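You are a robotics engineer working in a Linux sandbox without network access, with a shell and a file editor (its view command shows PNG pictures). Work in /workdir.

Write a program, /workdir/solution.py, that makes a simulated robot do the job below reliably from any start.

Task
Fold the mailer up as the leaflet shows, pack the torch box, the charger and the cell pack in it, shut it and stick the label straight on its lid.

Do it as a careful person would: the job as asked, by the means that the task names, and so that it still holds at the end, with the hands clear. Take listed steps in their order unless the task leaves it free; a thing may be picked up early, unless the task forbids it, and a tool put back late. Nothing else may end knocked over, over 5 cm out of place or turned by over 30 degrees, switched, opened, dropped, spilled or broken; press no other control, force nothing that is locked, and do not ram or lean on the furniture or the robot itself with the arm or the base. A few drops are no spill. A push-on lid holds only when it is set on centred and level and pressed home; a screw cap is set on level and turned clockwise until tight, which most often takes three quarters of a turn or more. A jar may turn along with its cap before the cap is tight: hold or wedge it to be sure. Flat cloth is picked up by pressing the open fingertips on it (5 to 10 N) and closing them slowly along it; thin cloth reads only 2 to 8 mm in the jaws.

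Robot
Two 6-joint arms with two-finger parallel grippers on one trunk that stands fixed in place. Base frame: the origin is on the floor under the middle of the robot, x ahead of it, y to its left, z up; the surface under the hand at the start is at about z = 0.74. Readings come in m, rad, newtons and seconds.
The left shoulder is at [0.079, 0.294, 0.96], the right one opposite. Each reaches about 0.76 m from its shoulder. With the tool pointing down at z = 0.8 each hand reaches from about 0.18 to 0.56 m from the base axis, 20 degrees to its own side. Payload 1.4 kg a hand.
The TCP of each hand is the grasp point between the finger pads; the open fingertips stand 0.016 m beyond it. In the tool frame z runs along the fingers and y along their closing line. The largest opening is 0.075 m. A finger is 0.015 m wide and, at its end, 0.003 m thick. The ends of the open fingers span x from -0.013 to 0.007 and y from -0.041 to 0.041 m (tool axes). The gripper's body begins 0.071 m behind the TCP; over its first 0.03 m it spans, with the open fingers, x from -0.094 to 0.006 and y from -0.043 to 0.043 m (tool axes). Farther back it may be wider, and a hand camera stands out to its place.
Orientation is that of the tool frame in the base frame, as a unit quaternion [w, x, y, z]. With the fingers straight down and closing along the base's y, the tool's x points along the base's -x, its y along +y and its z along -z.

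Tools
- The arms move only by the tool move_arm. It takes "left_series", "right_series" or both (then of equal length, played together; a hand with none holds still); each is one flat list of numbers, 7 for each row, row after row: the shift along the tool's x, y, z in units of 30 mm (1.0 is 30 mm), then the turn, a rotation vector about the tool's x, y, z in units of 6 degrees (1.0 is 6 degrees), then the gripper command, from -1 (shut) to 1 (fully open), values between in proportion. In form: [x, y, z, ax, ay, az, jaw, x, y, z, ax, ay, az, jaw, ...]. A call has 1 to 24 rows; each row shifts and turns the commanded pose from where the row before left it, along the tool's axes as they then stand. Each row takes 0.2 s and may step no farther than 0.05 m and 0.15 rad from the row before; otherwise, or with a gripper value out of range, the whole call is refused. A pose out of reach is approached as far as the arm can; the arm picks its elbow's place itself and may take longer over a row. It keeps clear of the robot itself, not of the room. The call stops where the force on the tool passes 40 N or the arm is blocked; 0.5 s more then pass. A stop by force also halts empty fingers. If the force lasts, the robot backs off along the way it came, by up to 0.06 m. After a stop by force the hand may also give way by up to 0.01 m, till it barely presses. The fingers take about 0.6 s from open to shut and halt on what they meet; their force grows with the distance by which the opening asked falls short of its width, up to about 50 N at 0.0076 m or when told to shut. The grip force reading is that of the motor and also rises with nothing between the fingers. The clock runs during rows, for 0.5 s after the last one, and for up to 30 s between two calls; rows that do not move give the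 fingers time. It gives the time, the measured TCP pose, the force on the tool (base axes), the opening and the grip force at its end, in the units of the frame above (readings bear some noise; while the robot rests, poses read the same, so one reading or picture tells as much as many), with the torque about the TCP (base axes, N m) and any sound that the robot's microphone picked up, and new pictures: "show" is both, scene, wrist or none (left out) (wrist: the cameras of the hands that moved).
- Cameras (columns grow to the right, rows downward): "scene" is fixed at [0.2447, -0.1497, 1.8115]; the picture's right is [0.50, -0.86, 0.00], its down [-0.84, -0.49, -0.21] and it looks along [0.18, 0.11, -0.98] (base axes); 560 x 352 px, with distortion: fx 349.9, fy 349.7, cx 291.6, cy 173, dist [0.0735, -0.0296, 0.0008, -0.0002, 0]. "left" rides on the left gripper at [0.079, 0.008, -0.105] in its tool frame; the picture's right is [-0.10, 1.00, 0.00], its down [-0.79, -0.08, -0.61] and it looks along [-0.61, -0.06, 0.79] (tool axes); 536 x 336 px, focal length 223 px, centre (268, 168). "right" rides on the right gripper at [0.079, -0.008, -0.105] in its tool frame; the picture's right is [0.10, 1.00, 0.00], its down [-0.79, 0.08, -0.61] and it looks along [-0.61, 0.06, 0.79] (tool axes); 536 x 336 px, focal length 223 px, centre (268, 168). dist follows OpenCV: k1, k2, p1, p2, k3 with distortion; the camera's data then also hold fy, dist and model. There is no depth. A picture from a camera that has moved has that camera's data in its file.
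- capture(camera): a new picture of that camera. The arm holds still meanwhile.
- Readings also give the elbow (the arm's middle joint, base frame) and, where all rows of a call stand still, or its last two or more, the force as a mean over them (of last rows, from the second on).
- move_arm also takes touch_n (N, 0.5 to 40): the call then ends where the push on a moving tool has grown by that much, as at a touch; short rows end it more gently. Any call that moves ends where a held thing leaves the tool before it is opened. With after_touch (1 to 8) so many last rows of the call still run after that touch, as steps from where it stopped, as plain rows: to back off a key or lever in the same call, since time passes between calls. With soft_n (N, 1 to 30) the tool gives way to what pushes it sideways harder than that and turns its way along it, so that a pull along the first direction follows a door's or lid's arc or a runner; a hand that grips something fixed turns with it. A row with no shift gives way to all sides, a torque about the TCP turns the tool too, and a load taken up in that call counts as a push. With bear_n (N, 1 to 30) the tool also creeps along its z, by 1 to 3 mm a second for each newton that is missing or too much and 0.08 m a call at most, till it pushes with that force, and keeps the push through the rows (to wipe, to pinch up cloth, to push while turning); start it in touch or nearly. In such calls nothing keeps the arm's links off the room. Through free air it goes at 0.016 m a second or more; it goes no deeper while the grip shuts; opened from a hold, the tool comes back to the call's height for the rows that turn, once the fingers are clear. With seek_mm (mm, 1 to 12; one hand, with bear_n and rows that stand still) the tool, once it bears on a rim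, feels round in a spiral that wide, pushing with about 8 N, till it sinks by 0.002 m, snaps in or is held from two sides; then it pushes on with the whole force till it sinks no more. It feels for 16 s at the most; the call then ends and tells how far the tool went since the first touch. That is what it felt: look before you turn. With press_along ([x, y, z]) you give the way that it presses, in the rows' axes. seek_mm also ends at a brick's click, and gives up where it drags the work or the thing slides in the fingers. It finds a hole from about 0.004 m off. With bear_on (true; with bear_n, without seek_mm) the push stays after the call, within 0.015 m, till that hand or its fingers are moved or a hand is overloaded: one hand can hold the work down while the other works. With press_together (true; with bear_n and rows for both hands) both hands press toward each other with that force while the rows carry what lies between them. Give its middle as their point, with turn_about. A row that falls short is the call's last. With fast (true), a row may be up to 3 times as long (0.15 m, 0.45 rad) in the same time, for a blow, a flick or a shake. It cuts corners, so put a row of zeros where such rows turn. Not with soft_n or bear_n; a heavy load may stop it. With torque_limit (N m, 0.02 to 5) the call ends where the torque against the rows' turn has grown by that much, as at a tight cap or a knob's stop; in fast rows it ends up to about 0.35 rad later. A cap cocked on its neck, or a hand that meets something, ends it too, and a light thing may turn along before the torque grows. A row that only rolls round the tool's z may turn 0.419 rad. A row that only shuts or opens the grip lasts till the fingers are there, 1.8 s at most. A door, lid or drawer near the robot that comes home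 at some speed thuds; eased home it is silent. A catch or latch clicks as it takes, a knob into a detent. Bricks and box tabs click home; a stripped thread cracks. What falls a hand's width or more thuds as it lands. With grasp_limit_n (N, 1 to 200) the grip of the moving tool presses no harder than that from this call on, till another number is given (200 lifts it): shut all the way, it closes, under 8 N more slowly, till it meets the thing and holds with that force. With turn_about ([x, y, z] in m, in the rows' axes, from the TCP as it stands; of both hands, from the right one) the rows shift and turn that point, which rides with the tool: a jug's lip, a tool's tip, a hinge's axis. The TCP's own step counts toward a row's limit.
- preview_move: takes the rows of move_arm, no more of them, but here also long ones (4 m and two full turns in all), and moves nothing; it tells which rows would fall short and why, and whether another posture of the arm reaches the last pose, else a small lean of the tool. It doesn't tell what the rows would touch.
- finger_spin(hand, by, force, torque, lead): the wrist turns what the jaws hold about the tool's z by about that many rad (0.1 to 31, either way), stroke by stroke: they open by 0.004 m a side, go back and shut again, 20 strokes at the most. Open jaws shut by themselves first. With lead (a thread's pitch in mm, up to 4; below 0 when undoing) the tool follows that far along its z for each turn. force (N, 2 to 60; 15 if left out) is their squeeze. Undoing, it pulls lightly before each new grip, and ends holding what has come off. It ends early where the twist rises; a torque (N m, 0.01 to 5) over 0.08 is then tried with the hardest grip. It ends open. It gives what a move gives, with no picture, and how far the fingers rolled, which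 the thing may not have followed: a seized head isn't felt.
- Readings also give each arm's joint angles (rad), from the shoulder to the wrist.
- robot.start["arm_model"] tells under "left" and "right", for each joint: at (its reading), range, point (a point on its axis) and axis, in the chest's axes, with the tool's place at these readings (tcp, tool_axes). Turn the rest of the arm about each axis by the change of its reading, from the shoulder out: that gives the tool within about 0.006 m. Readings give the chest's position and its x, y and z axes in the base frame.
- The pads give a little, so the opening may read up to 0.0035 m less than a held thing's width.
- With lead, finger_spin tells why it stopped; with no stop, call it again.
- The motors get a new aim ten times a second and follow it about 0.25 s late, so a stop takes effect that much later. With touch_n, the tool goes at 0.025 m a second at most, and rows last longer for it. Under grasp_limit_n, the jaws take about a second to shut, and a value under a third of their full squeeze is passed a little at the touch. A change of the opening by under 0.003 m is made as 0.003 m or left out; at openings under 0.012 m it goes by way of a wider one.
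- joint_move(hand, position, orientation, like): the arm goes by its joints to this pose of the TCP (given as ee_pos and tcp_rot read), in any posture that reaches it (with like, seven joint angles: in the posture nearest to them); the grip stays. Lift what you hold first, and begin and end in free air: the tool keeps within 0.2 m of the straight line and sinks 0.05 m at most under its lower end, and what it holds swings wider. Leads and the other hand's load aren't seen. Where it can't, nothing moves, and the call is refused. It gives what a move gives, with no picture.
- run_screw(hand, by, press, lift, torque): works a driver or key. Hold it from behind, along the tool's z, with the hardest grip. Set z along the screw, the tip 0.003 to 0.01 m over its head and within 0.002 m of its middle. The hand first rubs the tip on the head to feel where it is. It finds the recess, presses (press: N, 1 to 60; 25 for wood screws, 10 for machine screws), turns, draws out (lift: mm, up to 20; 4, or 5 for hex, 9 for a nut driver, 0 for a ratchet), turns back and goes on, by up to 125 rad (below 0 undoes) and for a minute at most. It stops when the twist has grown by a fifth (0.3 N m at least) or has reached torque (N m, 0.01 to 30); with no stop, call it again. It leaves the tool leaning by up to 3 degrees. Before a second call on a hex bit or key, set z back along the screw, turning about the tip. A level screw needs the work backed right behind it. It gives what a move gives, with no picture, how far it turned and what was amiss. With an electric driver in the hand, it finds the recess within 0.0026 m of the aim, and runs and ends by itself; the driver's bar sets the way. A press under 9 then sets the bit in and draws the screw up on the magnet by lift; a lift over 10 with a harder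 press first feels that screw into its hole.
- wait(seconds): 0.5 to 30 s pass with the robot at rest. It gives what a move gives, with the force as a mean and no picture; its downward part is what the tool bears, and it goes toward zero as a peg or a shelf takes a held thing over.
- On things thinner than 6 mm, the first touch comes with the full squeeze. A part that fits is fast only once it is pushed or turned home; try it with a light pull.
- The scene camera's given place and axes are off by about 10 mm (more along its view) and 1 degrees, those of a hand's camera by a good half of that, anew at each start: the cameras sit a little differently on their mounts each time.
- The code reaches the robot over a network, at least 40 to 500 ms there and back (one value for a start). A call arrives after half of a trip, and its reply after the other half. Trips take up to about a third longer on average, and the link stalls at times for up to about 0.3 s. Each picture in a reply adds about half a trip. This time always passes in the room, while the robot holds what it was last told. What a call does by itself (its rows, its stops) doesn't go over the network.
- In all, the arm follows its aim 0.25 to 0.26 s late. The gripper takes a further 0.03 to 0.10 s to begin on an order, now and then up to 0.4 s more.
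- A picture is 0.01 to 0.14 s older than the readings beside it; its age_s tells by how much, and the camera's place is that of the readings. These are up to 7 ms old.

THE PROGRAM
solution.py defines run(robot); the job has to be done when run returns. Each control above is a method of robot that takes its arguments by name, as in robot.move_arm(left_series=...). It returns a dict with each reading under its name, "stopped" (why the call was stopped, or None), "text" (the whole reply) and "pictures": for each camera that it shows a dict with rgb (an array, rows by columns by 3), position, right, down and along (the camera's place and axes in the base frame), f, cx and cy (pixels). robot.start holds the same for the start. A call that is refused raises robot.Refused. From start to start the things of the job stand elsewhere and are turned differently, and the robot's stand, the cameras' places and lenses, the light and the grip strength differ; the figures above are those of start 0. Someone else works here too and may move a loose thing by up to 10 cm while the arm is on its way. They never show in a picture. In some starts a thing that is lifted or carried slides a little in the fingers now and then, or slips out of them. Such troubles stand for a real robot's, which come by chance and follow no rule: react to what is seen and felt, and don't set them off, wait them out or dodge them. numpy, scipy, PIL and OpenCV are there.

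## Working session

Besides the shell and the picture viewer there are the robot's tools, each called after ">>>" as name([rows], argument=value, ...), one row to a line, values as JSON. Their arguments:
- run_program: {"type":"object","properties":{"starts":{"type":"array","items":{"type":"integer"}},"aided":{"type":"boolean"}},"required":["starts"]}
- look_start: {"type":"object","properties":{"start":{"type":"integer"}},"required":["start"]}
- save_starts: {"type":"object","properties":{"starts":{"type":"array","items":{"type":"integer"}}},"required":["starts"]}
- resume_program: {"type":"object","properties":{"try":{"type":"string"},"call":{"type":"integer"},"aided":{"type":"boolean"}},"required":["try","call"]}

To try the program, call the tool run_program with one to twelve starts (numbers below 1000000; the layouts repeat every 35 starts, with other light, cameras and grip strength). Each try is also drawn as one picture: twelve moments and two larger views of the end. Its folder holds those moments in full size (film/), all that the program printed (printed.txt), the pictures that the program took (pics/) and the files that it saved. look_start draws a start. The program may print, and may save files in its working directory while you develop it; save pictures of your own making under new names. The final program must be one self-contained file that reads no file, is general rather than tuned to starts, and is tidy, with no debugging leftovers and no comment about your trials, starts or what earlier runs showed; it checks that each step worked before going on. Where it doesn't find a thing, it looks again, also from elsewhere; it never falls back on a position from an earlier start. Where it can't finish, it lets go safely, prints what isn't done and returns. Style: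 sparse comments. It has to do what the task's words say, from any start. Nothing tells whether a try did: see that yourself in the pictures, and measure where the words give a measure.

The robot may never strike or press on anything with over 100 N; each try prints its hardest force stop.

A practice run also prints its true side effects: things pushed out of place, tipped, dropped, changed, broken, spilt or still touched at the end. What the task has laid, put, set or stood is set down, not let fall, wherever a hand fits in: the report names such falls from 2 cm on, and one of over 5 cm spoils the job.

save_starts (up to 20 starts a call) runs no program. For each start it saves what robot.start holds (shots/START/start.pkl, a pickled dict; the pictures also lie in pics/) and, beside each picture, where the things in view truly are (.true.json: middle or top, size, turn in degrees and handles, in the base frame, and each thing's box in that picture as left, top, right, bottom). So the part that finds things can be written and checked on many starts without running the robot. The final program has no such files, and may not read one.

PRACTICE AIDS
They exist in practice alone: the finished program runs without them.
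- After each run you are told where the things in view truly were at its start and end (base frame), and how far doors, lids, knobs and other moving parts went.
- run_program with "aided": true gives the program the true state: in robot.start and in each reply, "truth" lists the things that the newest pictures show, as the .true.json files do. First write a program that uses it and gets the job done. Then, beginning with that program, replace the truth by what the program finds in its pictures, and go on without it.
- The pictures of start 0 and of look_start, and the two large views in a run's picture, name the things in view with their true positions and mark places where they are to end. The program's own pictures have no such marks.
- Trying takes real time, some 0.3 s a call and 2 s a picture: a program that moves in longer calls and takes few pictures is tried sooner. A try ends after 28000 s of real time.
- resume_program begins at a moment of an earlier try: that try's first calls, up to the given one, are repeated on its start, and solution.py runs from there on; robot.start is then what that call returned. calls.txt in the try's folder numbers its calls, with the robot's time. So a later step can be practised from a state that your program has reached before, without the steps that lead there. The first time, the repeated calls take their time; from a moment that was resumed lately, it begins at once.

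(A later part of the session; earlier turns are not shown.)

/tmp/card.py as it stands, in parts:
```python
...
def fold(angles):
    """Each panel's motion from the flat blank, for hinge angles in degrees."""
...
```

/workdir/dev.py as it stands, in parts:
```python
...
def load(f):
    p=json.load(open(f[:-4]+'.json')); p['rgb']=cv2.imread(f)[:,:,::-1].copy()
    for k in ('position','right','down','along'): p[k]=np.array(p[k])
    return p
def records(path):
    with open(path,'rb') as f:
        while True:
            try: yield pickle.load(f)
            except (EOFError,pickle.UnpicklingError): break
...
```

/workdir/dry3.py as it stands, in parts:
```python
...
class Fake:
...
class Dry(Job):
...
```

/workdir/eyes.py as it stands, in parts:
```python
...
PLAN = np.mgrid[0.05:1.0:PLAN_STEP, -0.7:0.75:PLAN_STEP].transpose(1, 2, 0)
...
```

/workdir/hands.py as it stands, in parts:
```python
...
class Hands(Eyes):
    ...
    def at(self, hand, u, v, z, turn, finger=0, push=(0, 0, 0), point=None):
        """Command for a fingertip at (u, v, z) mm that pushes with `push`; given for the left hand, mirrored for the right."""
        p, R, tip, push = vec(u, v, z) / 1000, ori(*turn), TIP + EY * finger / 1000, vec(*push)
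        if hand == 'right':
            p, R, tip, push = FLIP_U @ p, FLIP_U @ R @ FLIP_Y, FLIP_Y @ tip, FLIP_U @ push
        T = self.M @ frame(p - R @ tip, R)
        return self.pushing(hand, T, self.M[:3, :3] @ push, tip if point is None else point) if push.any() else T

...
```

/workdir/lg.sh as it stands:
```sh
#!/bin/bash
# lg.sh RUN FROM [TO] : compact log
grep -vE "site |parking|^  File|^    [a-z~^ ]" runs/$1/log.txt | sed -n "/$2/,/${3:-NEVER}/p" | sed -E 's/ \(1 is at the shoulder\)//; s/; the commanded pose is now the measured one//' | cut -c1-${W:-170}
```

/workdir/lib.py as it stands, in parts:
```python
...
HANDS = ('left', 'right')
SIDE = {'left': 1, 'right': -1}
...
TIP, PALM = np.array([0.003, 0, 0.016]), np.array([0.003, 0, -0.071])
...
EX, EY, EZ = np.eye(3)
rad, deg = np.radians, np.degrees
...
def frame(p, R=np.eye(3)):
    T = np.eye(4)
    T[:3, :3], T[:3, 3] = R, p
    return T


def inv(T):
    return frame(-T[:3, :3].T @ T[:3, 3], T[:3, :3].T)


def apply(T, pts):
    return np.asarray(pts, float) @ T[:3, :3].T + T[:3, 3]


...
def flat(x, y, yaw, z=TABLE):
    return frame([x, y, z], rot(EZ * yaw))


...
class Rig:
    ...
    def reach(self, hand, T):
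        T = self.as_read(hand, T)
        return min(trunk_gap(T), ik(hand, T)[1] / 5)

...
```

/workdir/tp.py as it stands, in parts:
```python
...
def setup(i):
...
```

View /workdir/runs/103_start9/film.png

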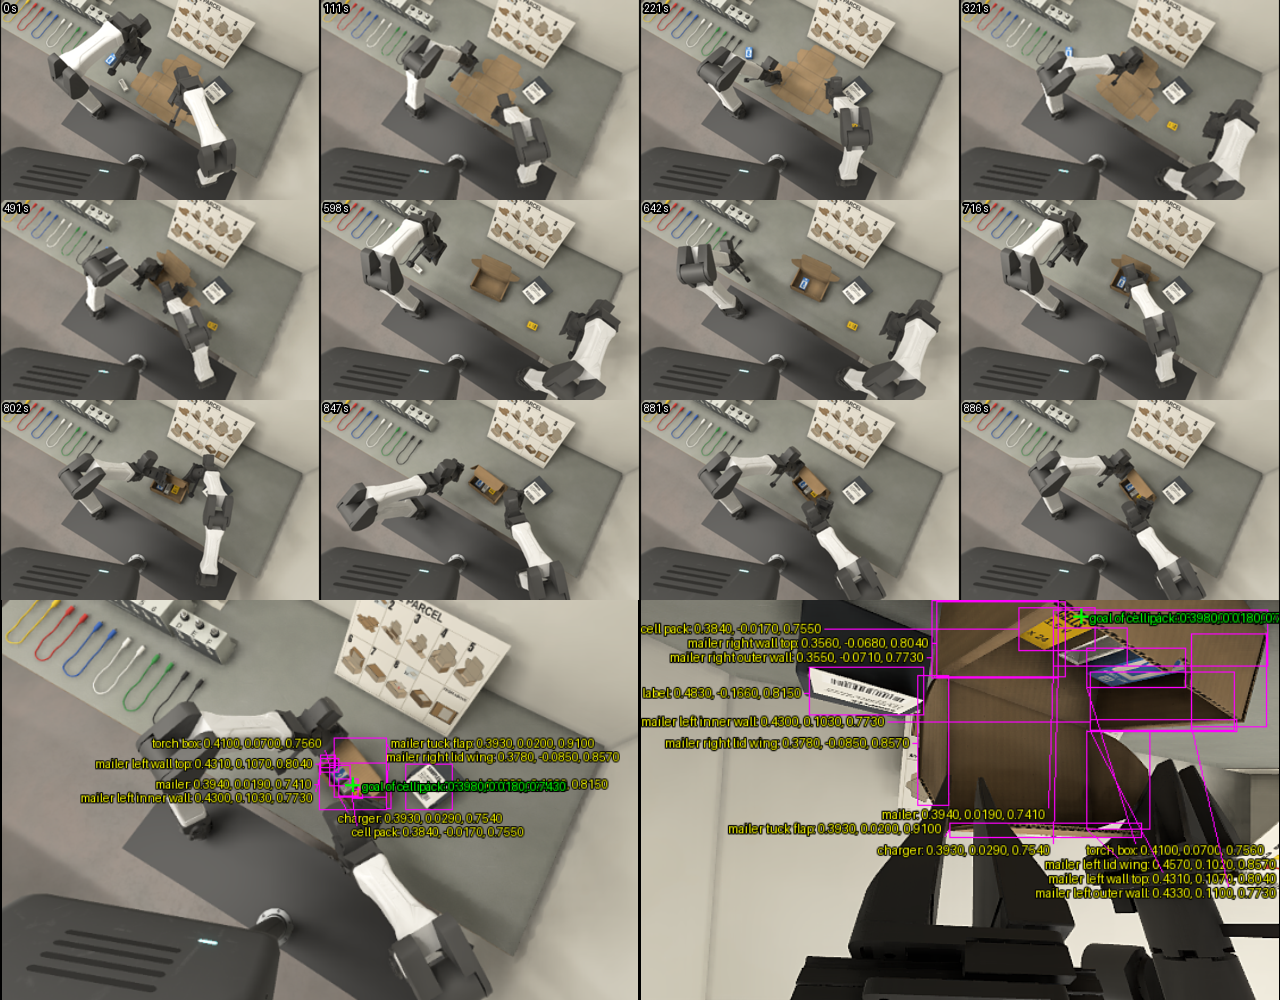

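```bash
cd /workdir
sed -n '284,290p' runs/103_start4/calls.txt | cut -c1-150; W=150 ./lg.sh 103_start4 '== back' '== front' | tail -12; cat dev.py | head -20; cat pr.sh; ./pr.sh <<'E'
import pickle
def looks(run):
    f=open(f'runs/{run}/looks.pkl','rb')
    while True:
        try: yield pickle.load(f)
        except EOFError: return
for run,call in (('103_start7',189),('103_start17',239),('103_start9',335)):
  for r in looks(run):
    if r['call']==call and r['kind']=='look':
        t=r['truth']; print(run, t['mailer'])
        for k in ('back wall','front wall','right back ear','right front ear','left outer wall','right outer wall'):
            e=t.get('mailer '+k)
            if e: print('  ',k,{a:b for a,b in e.items() if a in('centre','foot_top_z','now','tilt')})
        P=inv(r['M'])@r['poses']['right']; print('  tip',apply(P,TIP)*1000,'palm',apply(P,PALM)*1000,'z',P[:3,2],'y',P[:3,1])
E
```

```text
284 480.2 s capture
285 486.4 s move_arm
286 487.6 s move_arm
287 489.7 s move_arm
288 495.5 s move_arm
289 498.4 s move_arm
290 498.7 s capture
== back #236 t=377 real=855 cpu=34
   look #245 q0.85/399 dM 1 -1 0.5
#245 over | eLB=8 wL=14 floor=53 (383 63 -102)
#250 grip r tip 63 -32 127 F -0 0 1 w2.6 | B=58 floor=53 (384 63 -102)
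#251 over 9 r tip 59 -34 30 F 0 -1 1 w2.6 | F=124 B=56 (378 32 -91)
#254 down r tip 60 -60 37 F -1 0 2 w2.6 | F=88 B=57 (373 29 -93)
   look #257 q0.82/354 dM -2 -1 0.7
#257 front | = (373 29 -93)
== front #257 t=425 real=929 cpu=36
import json,pickle,glob,sys,os,time
os.environ['OMP_NUM_THREADS']=os.environ['OPENBLAS_NUM_THREADS']='1'
for _f in ('lib.py','card.py','see.py'): exec(compile(open(_f).read(),_f,'exec'))
np.set_printoptions(precision=4,suppress=True,linewidth=170)
def load(f):
    p=json.load(open(f[:-4]+'.json')); p['rgb']=cv2.imread(f)[:,:,::-1].copy()
    for k in ('position','right','down','along'): p[k]=np.array(p[k])
    return p
def records(path):
    with open(path,'rb') as f:
        while True:
            try: yield pickle.load(f)
            except (EOFError,pickle.UnpicklingError): break
def replies(run):
    out=list(records(f'runs/{run}/replies.pkl'))
    for r in out:
        for p in r['pictures'].values(): p['rgb']=cv2.imdecode(p['rgb'],1)
    return out
def truth(r): return {t['name']:t for t in (r['truth']['things'] if isinstance(r['truth'],dict) else r['truth'])}
def trueM(r):
#!/bin/bash
# runs stdin as a probe
cat > p_.py; python p_.py; rm -f p_.py
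103_start7 {'name': 'mailer', 'centre': [0.447, 0.066, 0.747], 'size': [0.196, 0.123, 0.003], 'yaw': -87.0, 'tilt': 4, 'foot_top_z': [0.74, 0.753]}
   back wall {'centre': [0.509, 0.069, 0.783], 'now': 83.4}
   front wall {'centre': [0.384, 0.063, 0.774], 'now': 91.6}
   right back ear {'centre': [0.486, -0.028, 0.782], 'now': 88.9}
   right front ear {'centre': [0.416, -0.031, 0.773], 'now': 89.1}
   left outer wall {'centre': [0.441, 0.196, 0.748], 'now': 0.4}
   right outer wall {'centre': [0.452, -0.064, 0.746], 'now': 1.3}Traceback (most recent call last):
  File "/workdir/p_.py", line 14, in <module>
    P=inv(r['M'])@r['poses']['right']; print('  tip',apply(P,TIP)*1000,'palm',apply(P,PALM)*1000,'z',P[:3,2],'y',P[:3,1])
      ^^^
NameError: name 'inv' is not defined. Did you mean: 'int'?
```

```bash
cd /workdir && ./pr.sh <<'E'
exec(open('dev.py').read())
for run,calls in (('103_start7',(189,199,235)),('103_start17',(239,253)),('103_start9',(335,)),('103_start1',range(190,260))):
  n=0
  for r in records(f'runs/{run}/looks.pkl'):
    if r['call'] in calls and r['kind']=='look':
        t=r['truth']; g=lambda k:t.get('mailer '+k,{})
        if run=='103_start1' and not g('back wall').get('now',0)>75: continue
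        n+=1
        if n>3: break
        P=inv(r['M'])@r['poses']['right']
        print(run,r['call'],'B',g('back wall').get('now'),'tilt',t['mailer']['tilt'],'zB',g('back wall').get('centre'),'zF',g('front wall').get('centre'),'tip',(apply(P,TIP)*1000).round(),'palm',(apply(P,PALM)*1000).round(),'lean %.1f'%deg(np.arctan2(P[1,2],-P[2,2])),'side %.1f'%deg(np.arcsin(P[2,1])))
E
cat dry3.py
```

```text
103_start7 189 B 83.4 tilt 4 zB [0.509, 0.069, 0.783] zF [0.384, 0.063, 0.774] tip [94. 22.  7.] palm [ 96. -47.  61.] lean 52.1 side 0.2
103_start7 199 B None tilt 4 zB None zF None tip [94. 21.  9.] palm [ 96. -48.  62.] lean 52.7 side 0.5
103_start7 235 B None tilt 5 zB None zF None tip [94. 21.  8.] palm [ 96. -48.  61.] lean 52.8 side -0.1
103_start17 239 B 78.7 tilt 2 zB [0.5, 0.049, 0.778] zF [0.371, 0.052, 0.774] tip [99. 28. 11.] palm [100. -41.  65.] lean 52.3 side -0.3
103_start17 253 B 73.9 tilt 2 zB [0.503, 0.051, 0.776] zF [0.372, 0.053, 0.774] tip [99. 31. 17.] palm [100. -40.  68.] lean 54.1 side -0.7
103_start9 335 B 84.9 tilt 2 zB [0.471, 0.079, 0.778] zF [0.349, 0.11, 0.774] tip [94. 26.  9.] palm [ 95. -43.  63.] lean 52.0 side 0.2
103_start1 196 B 85.9 tilt 2 zB [0.524, 0.057, 0.778] zF [0.399, 0.056, 0.774] tip [92. 27.  9.] palm [ 94. -42.  62.] lean 52.8 side 0.7
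103_start1 206 B 85.8 tilt 2 zB [0.522, 0.06, 0.778] zF None tip [92. 26.  9.] palm [ 95. -43.  62.] lean 52.6 side 1.0
103_start1 224 B 84.9 tilt 3 zB [0.529, 0.056, 0.779] zF None tip [92. 27. 19.] palm [ 95. -44.  69.] lean 54.8 side 0.3
# kinematic dry run of the whole job on the layouts: python dry3.py 1 2 3
exec(open('tp.py').read().split("if __name__")[0])
exec(compile(open('job.py').read()+open('job2.py').read(),'job','exec'))
import traceback, collections
RESTS=[]; _forcing=forcing
def forcing(hand,T,force,point):
    C=_forcing(hand,T,force,point); base=next((r for c,r in RESTS[::-1] if np.allclose(c,T,atol=1e-6)),T); RESTS.append((C,base)); del RESTS[:-60]; return C
class Fake:
    truth={}
    def __init__(s,st):
        s.start=st; s.r=dict(st); s.low=collections.defaultdict(lambda:1); s.n=0; s.rows=0
        s.cmd={h:frame(st[h+'_ee_pos'],Rot.from_quat(np.roll(st[h+'_tcp_rot'],-1)).as_matrix()) for h in HANDS}
    def move_arm(s,**k):
        names=[f.name for f in traceback.extract_stack() if f.filename in('job','hands.py','sites.py') and f.name not in('<lambda>','until','erect','finish','approach','settle','step','lid_step','back_step','lock_side','fold_ears')]
        r=s.r=dict(s.r,text='',stopped=None); s.n+=1
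        for h in HANDS:
            rows=np.reshape(k.get(h+'_series',[]),(-1,7)); s.rows+=len(rows)
            for row in rows:
                s.cmd[h]=s.cmd[h]@twist(np.r_[row[:3]*.03,rad(row[3:6]*6)])
                key=(names[0] if names else '?',h[0]); s.low[key]=min(s.low[key],s.j.reach(h,s.cmd[h]))
            if len(rows):
                if spread(s.cmd[h],s.j.cmd[h])>.002: print('LAG',names,h,spread(s.cmd[h],s.j.cmd[h]))
                T=next((b for c,b in RESTS[::-1] if spread(c,s.cmd[h])<.001),s.cmd[h])
                T=raised(T,max(0,TABLE-apply(T,TIP)[2]))
                w=(row[6]+1)*.0375
                if w==0 and ('grasp_limit_n' in k or r[h+'_width']<.06 and s.grip.get(h)):
                    if 'grasp_limit_n' in k: s.grip[h]=s.item if 'pick' in names else .009 if {'lock','hold_side'}&set(names) else .0026
                    w=s.grip[h]
                else: s.grip[h]=0
                r[h+'_width']=w; r[h+'_ee_pos']=T[:3,3]; r[h+'_tcp_rot']=np.roll(Rot.from_matrix(T[:3,:3]).as_quat(),1)
                if 'lock' in names and k.get('grasp_limit_n')==10 and norm((s.cmd[h]-T)[:3,3])>.075: r['text']='heard: click, click'
        return r
    grip={}
    def wait(s,**k): return s.r
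class Dry(Job):
    def look(s,cameras=None,shift=0,unless=(),**e):
        s.angle.update({k:v[0] for k,v in e.items()}); return type('F',(),dict(quality=1))
    def find(s,n): return s.things[n]
    def spot(s,n,*a): return s.things[n]
    def pick(s,h,n,G): s.robot.item=span(n,G); return Job.pick(s,h,n,G)
    def say(s,*a,**k):
        if a[0]=='ROUTE': print('ROUTE',a[1][0],'%.0f'%(a[2]*1000),[f.name for f in traceback.extract_stack() if f.filename=='job'][-1:],end=' ')
        if a[0]=='label': print('label',a[1:4],'%.0f'%(a[4]*1000),end=' ')
    mark=record=true_place=off=label_state=lambda *a,**k:None
if __name__=='__main__':
  for i in map(int,sys.argv[1:]):
    k=setup(i); j=Dry(Fake(k.robot.start)); j.robot.j=j; t=time.process_time()
    for a in 'foot things M angle wall level bare'.split(): setattr(j,a,getattr(k,a))
    print(i,end=' ')
    try:
        for h in HANDS: j.stand_off(h)
        j.plan(); j.erect(); j.finish()
    except Stuck as e: print('STUCK',e,end=' ')
    print({'%s.%s'%k:round(v*1000) for k,v in j.robot.low.items() if v<.003},'calls',j.robot.n,'rows',j.robot.rows,'cpu %.0f'%(time.process_time()-t),flush=True)
```

```bash
cd /workdir && cat tp.py | head -20; ./pr.sh <<'E'
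exec(open('dry3.py').read().split("if __name__=='__main__'")[0])
k=setup(1); j=Dry(Fake(k.robot.start)); j.robot.j=j
BOX={'F':90,'B':90,**{s+p:90 for s in 'LR' for p in 'oti'},**{e:90 for e in('eLB','eLF','eRB','eRF')}}
ride=lambda panel,G,**a: j.M@fold({'B':90,**a})[panel]@inv(fold({'B':90})[panel])@inv(j.M)@G
for site in ((.41,.02,-90),(.38,.02,-90),(.40,.08,-85)):
  j.M=flat(site[0],site[1],rad(site[2])); print(site)
  for lean in (55,65,75,85,95):
    for lid in (0,20):
      print(' tuck lean',lean,'lid',lid,[round(j.reach(L,ride('tuck',j.at(L,-55,61.5,212,(0,lean,0)),lid=lid,tuck=t))*1000) for t in (0,30,60,90,110,125,140,150)],
        'R',[round(j.reach(R,ride('tuck',j.at(R,-55,61.5,212,(0,lean,0)),lid=lid,tuck=t))*1000) for t in (0,30,60,90,110,125,140,150)])
  for lean in (50,65,80,90):
    print(' wing lean',lean,[[round(j.reach(h,ride('w'+h[0].upper(),j.at(h,-115,61.5,135,(0,lean,0)),**{'w'+h[0].upper():w}))*1000) for w in (10,45,75,95,110,130)] for h in HANDS])
E
```

```text
# planner on the 35 layouts with true places
exec(open('dev.py').read())
for f in ('world.py','eyes.py','hands.py','sites.py'): exec(compile(open(f).read(),f,'exec'))
LAY=pickle.load(open('layouts.pkl','rb'))
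class F:
    def __init__(s,st): s.start=st
def fmt(P): return '(%.0f %.0f %.0f)'%(*P[:2,3]*1000,deg(heading(P)))
def say(j,*a,**k):
    if a[0]=='site' and (a[4]<.015 or a[5]>.003): print(a[1],fmt(a[2]),'%.0f/%.0f'%(a[4]*1000,a[5]*1000),end=' ')
Rig.say=say
def setup(i):
    j=Sites(F(pickle.load(open(f'shots/{i}/start.pkl','rb')))); P,T=LAY[i]
    j.foot=round((apply(P,[0,-.08,0])[0])/.05)*.05; j.things['leaflet']=flat(j.foot+.2,0,0)
    g=lambda n: flat(*T[n]['centre'][:2],rad(T[n]['yaw']))
    j.M=g('mailer'); j.angle={n:0 for n in NAMES}
    for n in ITEMS: j.things[n]=g(n)
    j.things['feeder']=g('label')@frame(EY*LABEL_OFFSET); j.wall=min(-.5,min(j.things[n][1,3] for n in ITEMS+('feeder',))-.11); j.level=TABLE+.005
    j.bare=(PLAN[...,1]<max(.45,max(j.things[n][1,3] for n in ITEMS)+.06,j.things['feeder'][1,3]+.8))
    return j
if __name__=='__main__':
(0.41, 0.02, -90)
 tuck lean 55 lid 0 [101, 153, 100, -43, -141, -178, -197, -204] R [99, 169, 112, -30, -121, -158, -176, -182]
 tuck lean 55 lid 20 [147, 94, -5, -179, -217, -229, -234, -235] R [162, 106, 4, -155, -195, -206, -210, -210]
 tuck lean 65 lid 0 [88, 110, 105, -33, -121, -160, -182, -192] R [96, 127, 115, -23, -103, -139, -159, -167]
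 tuck lean 65 lid 20 [106, 94, -6, -159, -201, -216, -225, -229] R [122, 102, 0, -138, -177, -190, -197, -199]
 tuck lean 75 lid 0 [53, 68, 81, -19, -94, -132, -157, -168] R [64, 86, 105, -12, -77, -109, -129, -137]
 tuck lean 75 lid 20 [66, 83, -3, -130, -173, -191, -204, -211] R [84, 105, -1, -110, -146, -161, -168, -172]
 tuck lean 85 lid 0 [22, 31, 37, -2, -52, -80, -98, -107] R [38, 50, 60, 3, -36, -56, -68, -72]
 tuck lean 85 lid 20 [30, 39, -2, -85, -117, -131, -139, -143] R [52, 64, -2, -68, -91, -99, -100, -118]
 tuck lean 95 lid 0 [-81, -136, -163, -2, -136, -213, -168, -140] R [-12, -35, -28, 20, -14, -91, -158, -199]
 tuck lean 95 lid 20 [-132, -163, -96, -95, -204, -174, -130, -103] R [-45, -51, -24, -7, -104, -168, -207, -172]
 wing lean 50 [[144, 152, 108, 103, 112, 128], [152, 152, 108, 103, 112, 89]]
 wing lean 65 [[91, 113, 102, 102, 112, 81], [102, 122, 108, 102, 104, 80]]
 wing lean 80 [[41, 56, 42, 82, 73, 28], [57, 56, 55, 103, 60, 15]]
 wing lean 90 [[20, -41, -54, -24, 7, -217], [28, -35, -36, -4, 26, -217]]
(0.38, 0.02, -90)
 tuck lean 55 lid 0 [125, 157, 78, -64, -166, -201, -218, -224] R [131, 157, 91, -48, -143, -178, -195, -201]
 tuck lean 55 lid 20 [135, 74, -23, -208, -240, -249, -253, -254] R [135, 85, -10, -179, -215, -224, -228, -228]
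 tuck lean 65 lid 0 [89, 113, 82, -54, -145, -182, -203, -211] R [98, 132, 92, -42, -125, -159, -178, -185]
 tuck lean 65 lid 20 [109, 72, -26, -188, -224, -236, -244, -248] R [127, 81, -18, -162, -198, -209, -215, -217]
 tuck lean 75 lid 0 [54, 71, 85, -38, -116, -153, -176, -187] R [66, 91, 99, -30, -97, -129, -147, -155]
 tuck lean 75 lid 20 [69, 75, -23, -156, -196, -212, -223, -229] R [89, 81, -19, -134, -168, -180, -186, -188]
 tuck lean 85 lid 0 [23, 33, 40, -20, -72, -99, -117, -125] R [41, 54, 65, -14, -55, -75, -87, -90]
 tuck lean 85 lid 20 [33, 42, -22, -109, -139, -151, -158, -160] R [56, 67, -21, -90, -112, -119, -118, -123]
 tuck lean 95 lid 0 [-91, -140, -158, -1, -105, -190, -185, -153] R [-22, -42, -37, 3, -9, -84, -150, -191]
 tuck lean 95 lid 20 [-138, -162, -96, -71, -183, -190, -142, -113] R [-53, -59, -40, -3, -97, -161, -214, -178]
 wing lean 50 [[145, 122, 78, 73, 82, 112], [154, 122, 78, 73, 82, 98]]
 wing lean 65 [[91, 90, 78, 72, 82, 80], [103, 99, 78, 72, 82, 63]]
 wing lean 80 [[41, 42, 32, 81, 60, 12], [59, 43, 47, 82, 49, -34]]
 wing lean 90 [[10, -64, -74, -37, -4, -217], [10, -56, -52, -16, 16, -217]]
(0.4, 0.08, -85)
 tuck lean 55 lid 0 [120, 144, 71, -75, -182, -218, -235, -242] R [70, 176, 140, -8, -93, -129, -148, -153]
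 tuck lean 55 lid 20 [139, 68, -31, -230, -260, -268, -273, -275] R [164, 114, 23, -123, -164, -176, -180, -178]
 tuck lean 65 lid 0 [83, 99, 78, -61, -161, -201, -224, -234] R [101, 135, 141, -3, -76, -110, -129, -136]
 tuck lean 65 lid 20 [96, 69, -28, -207, -246, -260, -270, -275] R [130, 122, 17, -107, -146, -159, -165, -166]
 tuck lean 75 lid 0 [47, 57, 65, -43, -134, -177, -206, -220] R [71, 96, 116, 7, -51, -80, -98, -105]
 tuck lean 75 lid 20 [55, 65, -19, -176, -223, -245, -260, -270] R [94, 119, 16, -81, -115, -129, -135, -136]
 tuck lean 85 lid 0 [12, 17, 20, -23, -97, -138, -168, -184] R [48, 62, 72, 21, -13, -30, -41, -69]
 tuck lean 85 lid 20 [16, 21, -12, -134, -182, -206, -226, -237] R [63, 76, 14, -43, -63, -69, -101, -130]
 tuck lean 95 lid 0 [-208, -307, -226, -100, -8, 7, 8, 9] R [22, 4, 8, 32, -2, -72, -137, -177]
 tuck lean 95 lid 20 [-298, -240, -117, 5, 7, 8, 9, 10] R [-10, -15, 0, 3, -88, -150, -208, -189]
 wing lean 50 [[140, 124, 87, 87, 100, 134], [144, 160, 110, 99, 105, 47]]
 wing lean 65 [[85, 86, 69, 86, 100, 80], [109, 148, 109, 99, 103, 49]]
 wing lean 80 [[31, 46, 22, 64, 71, 28], [69, 69, 72, 108, 61, -2]]
 wing lean 90 [[2, -68, -92, -55, -20, -217], [42, -14, -12, 18, 46, -259]]
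```

```bash
cd /workdir && ./pr.sh <<'E'
exec(open('dry3.py').read().split("if __name__=='__main__'")[0])
k=setup(1); j=Dry(Fake(k.robot.start)); j.robot.j=j
ride=lambda panel,G,**a: j.M@fold({'B':90,**a})[panel]@inv(fold({'B':90})[panel])@inv(j.M)@G
for x in (.38,.43):
 for y in (0,.08,.16,.24):
  out=[]
  for yaw in (-90,-100,-110,-120,-135):
    j.M=flat(x,y,rad(yaw))
    b=max((min(j.reach(R,ride('tuck',j.at(R,-55,61.5,212,(0,lean,0)),lid=0,tuck=t)@frame(-EZ*bk)) for t,bk in ((0,.05),(0,0),(30,0),(60,0),(75,.05),(90,0),(110,0),(125,0),(140,0))),lean) for lean in range(60,115,5))
    out.append('%d:%4.0f/%d'%(yaw,b[0]*1000,b[1]))
  print(x,y,*out,sep='   ')
E
```

```text
0.38   0   -90: -77/90   -100: -77/90   -110: -92/90   -120:-100/95   -135:-156/95
0.38   0.08   -90: -56/85   -100: -74/85   -110: -77/90   -120: -83/95   -135: -76/95
0.38   0.16   -90: -47/80   -100: -59/80   -110: -69/80   -120: -75/80   -135: -73/100
0.38   0.24   -90: -42/70   -100: -57/65   -110: -70/75   -120: -77/90   -135: -69/105
0.43   0   -90: -69/85   -100: -71/85   -110: -77/90   -120: -78/90   -135: -91/95
0.43   0.08   -90: -48/85   -100: -59/85   -110: -66/85   -120: -74/85   -135: -77/90
0.43   0.16   -90: -40/75   -100: -51/75   -110: -61/75   -120: -72/80   -135: -76/95
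0.43   0.24   -90: -31/60   -100: -50/60   -110: -66/70   -120: -76/85   -135: -73/100
```

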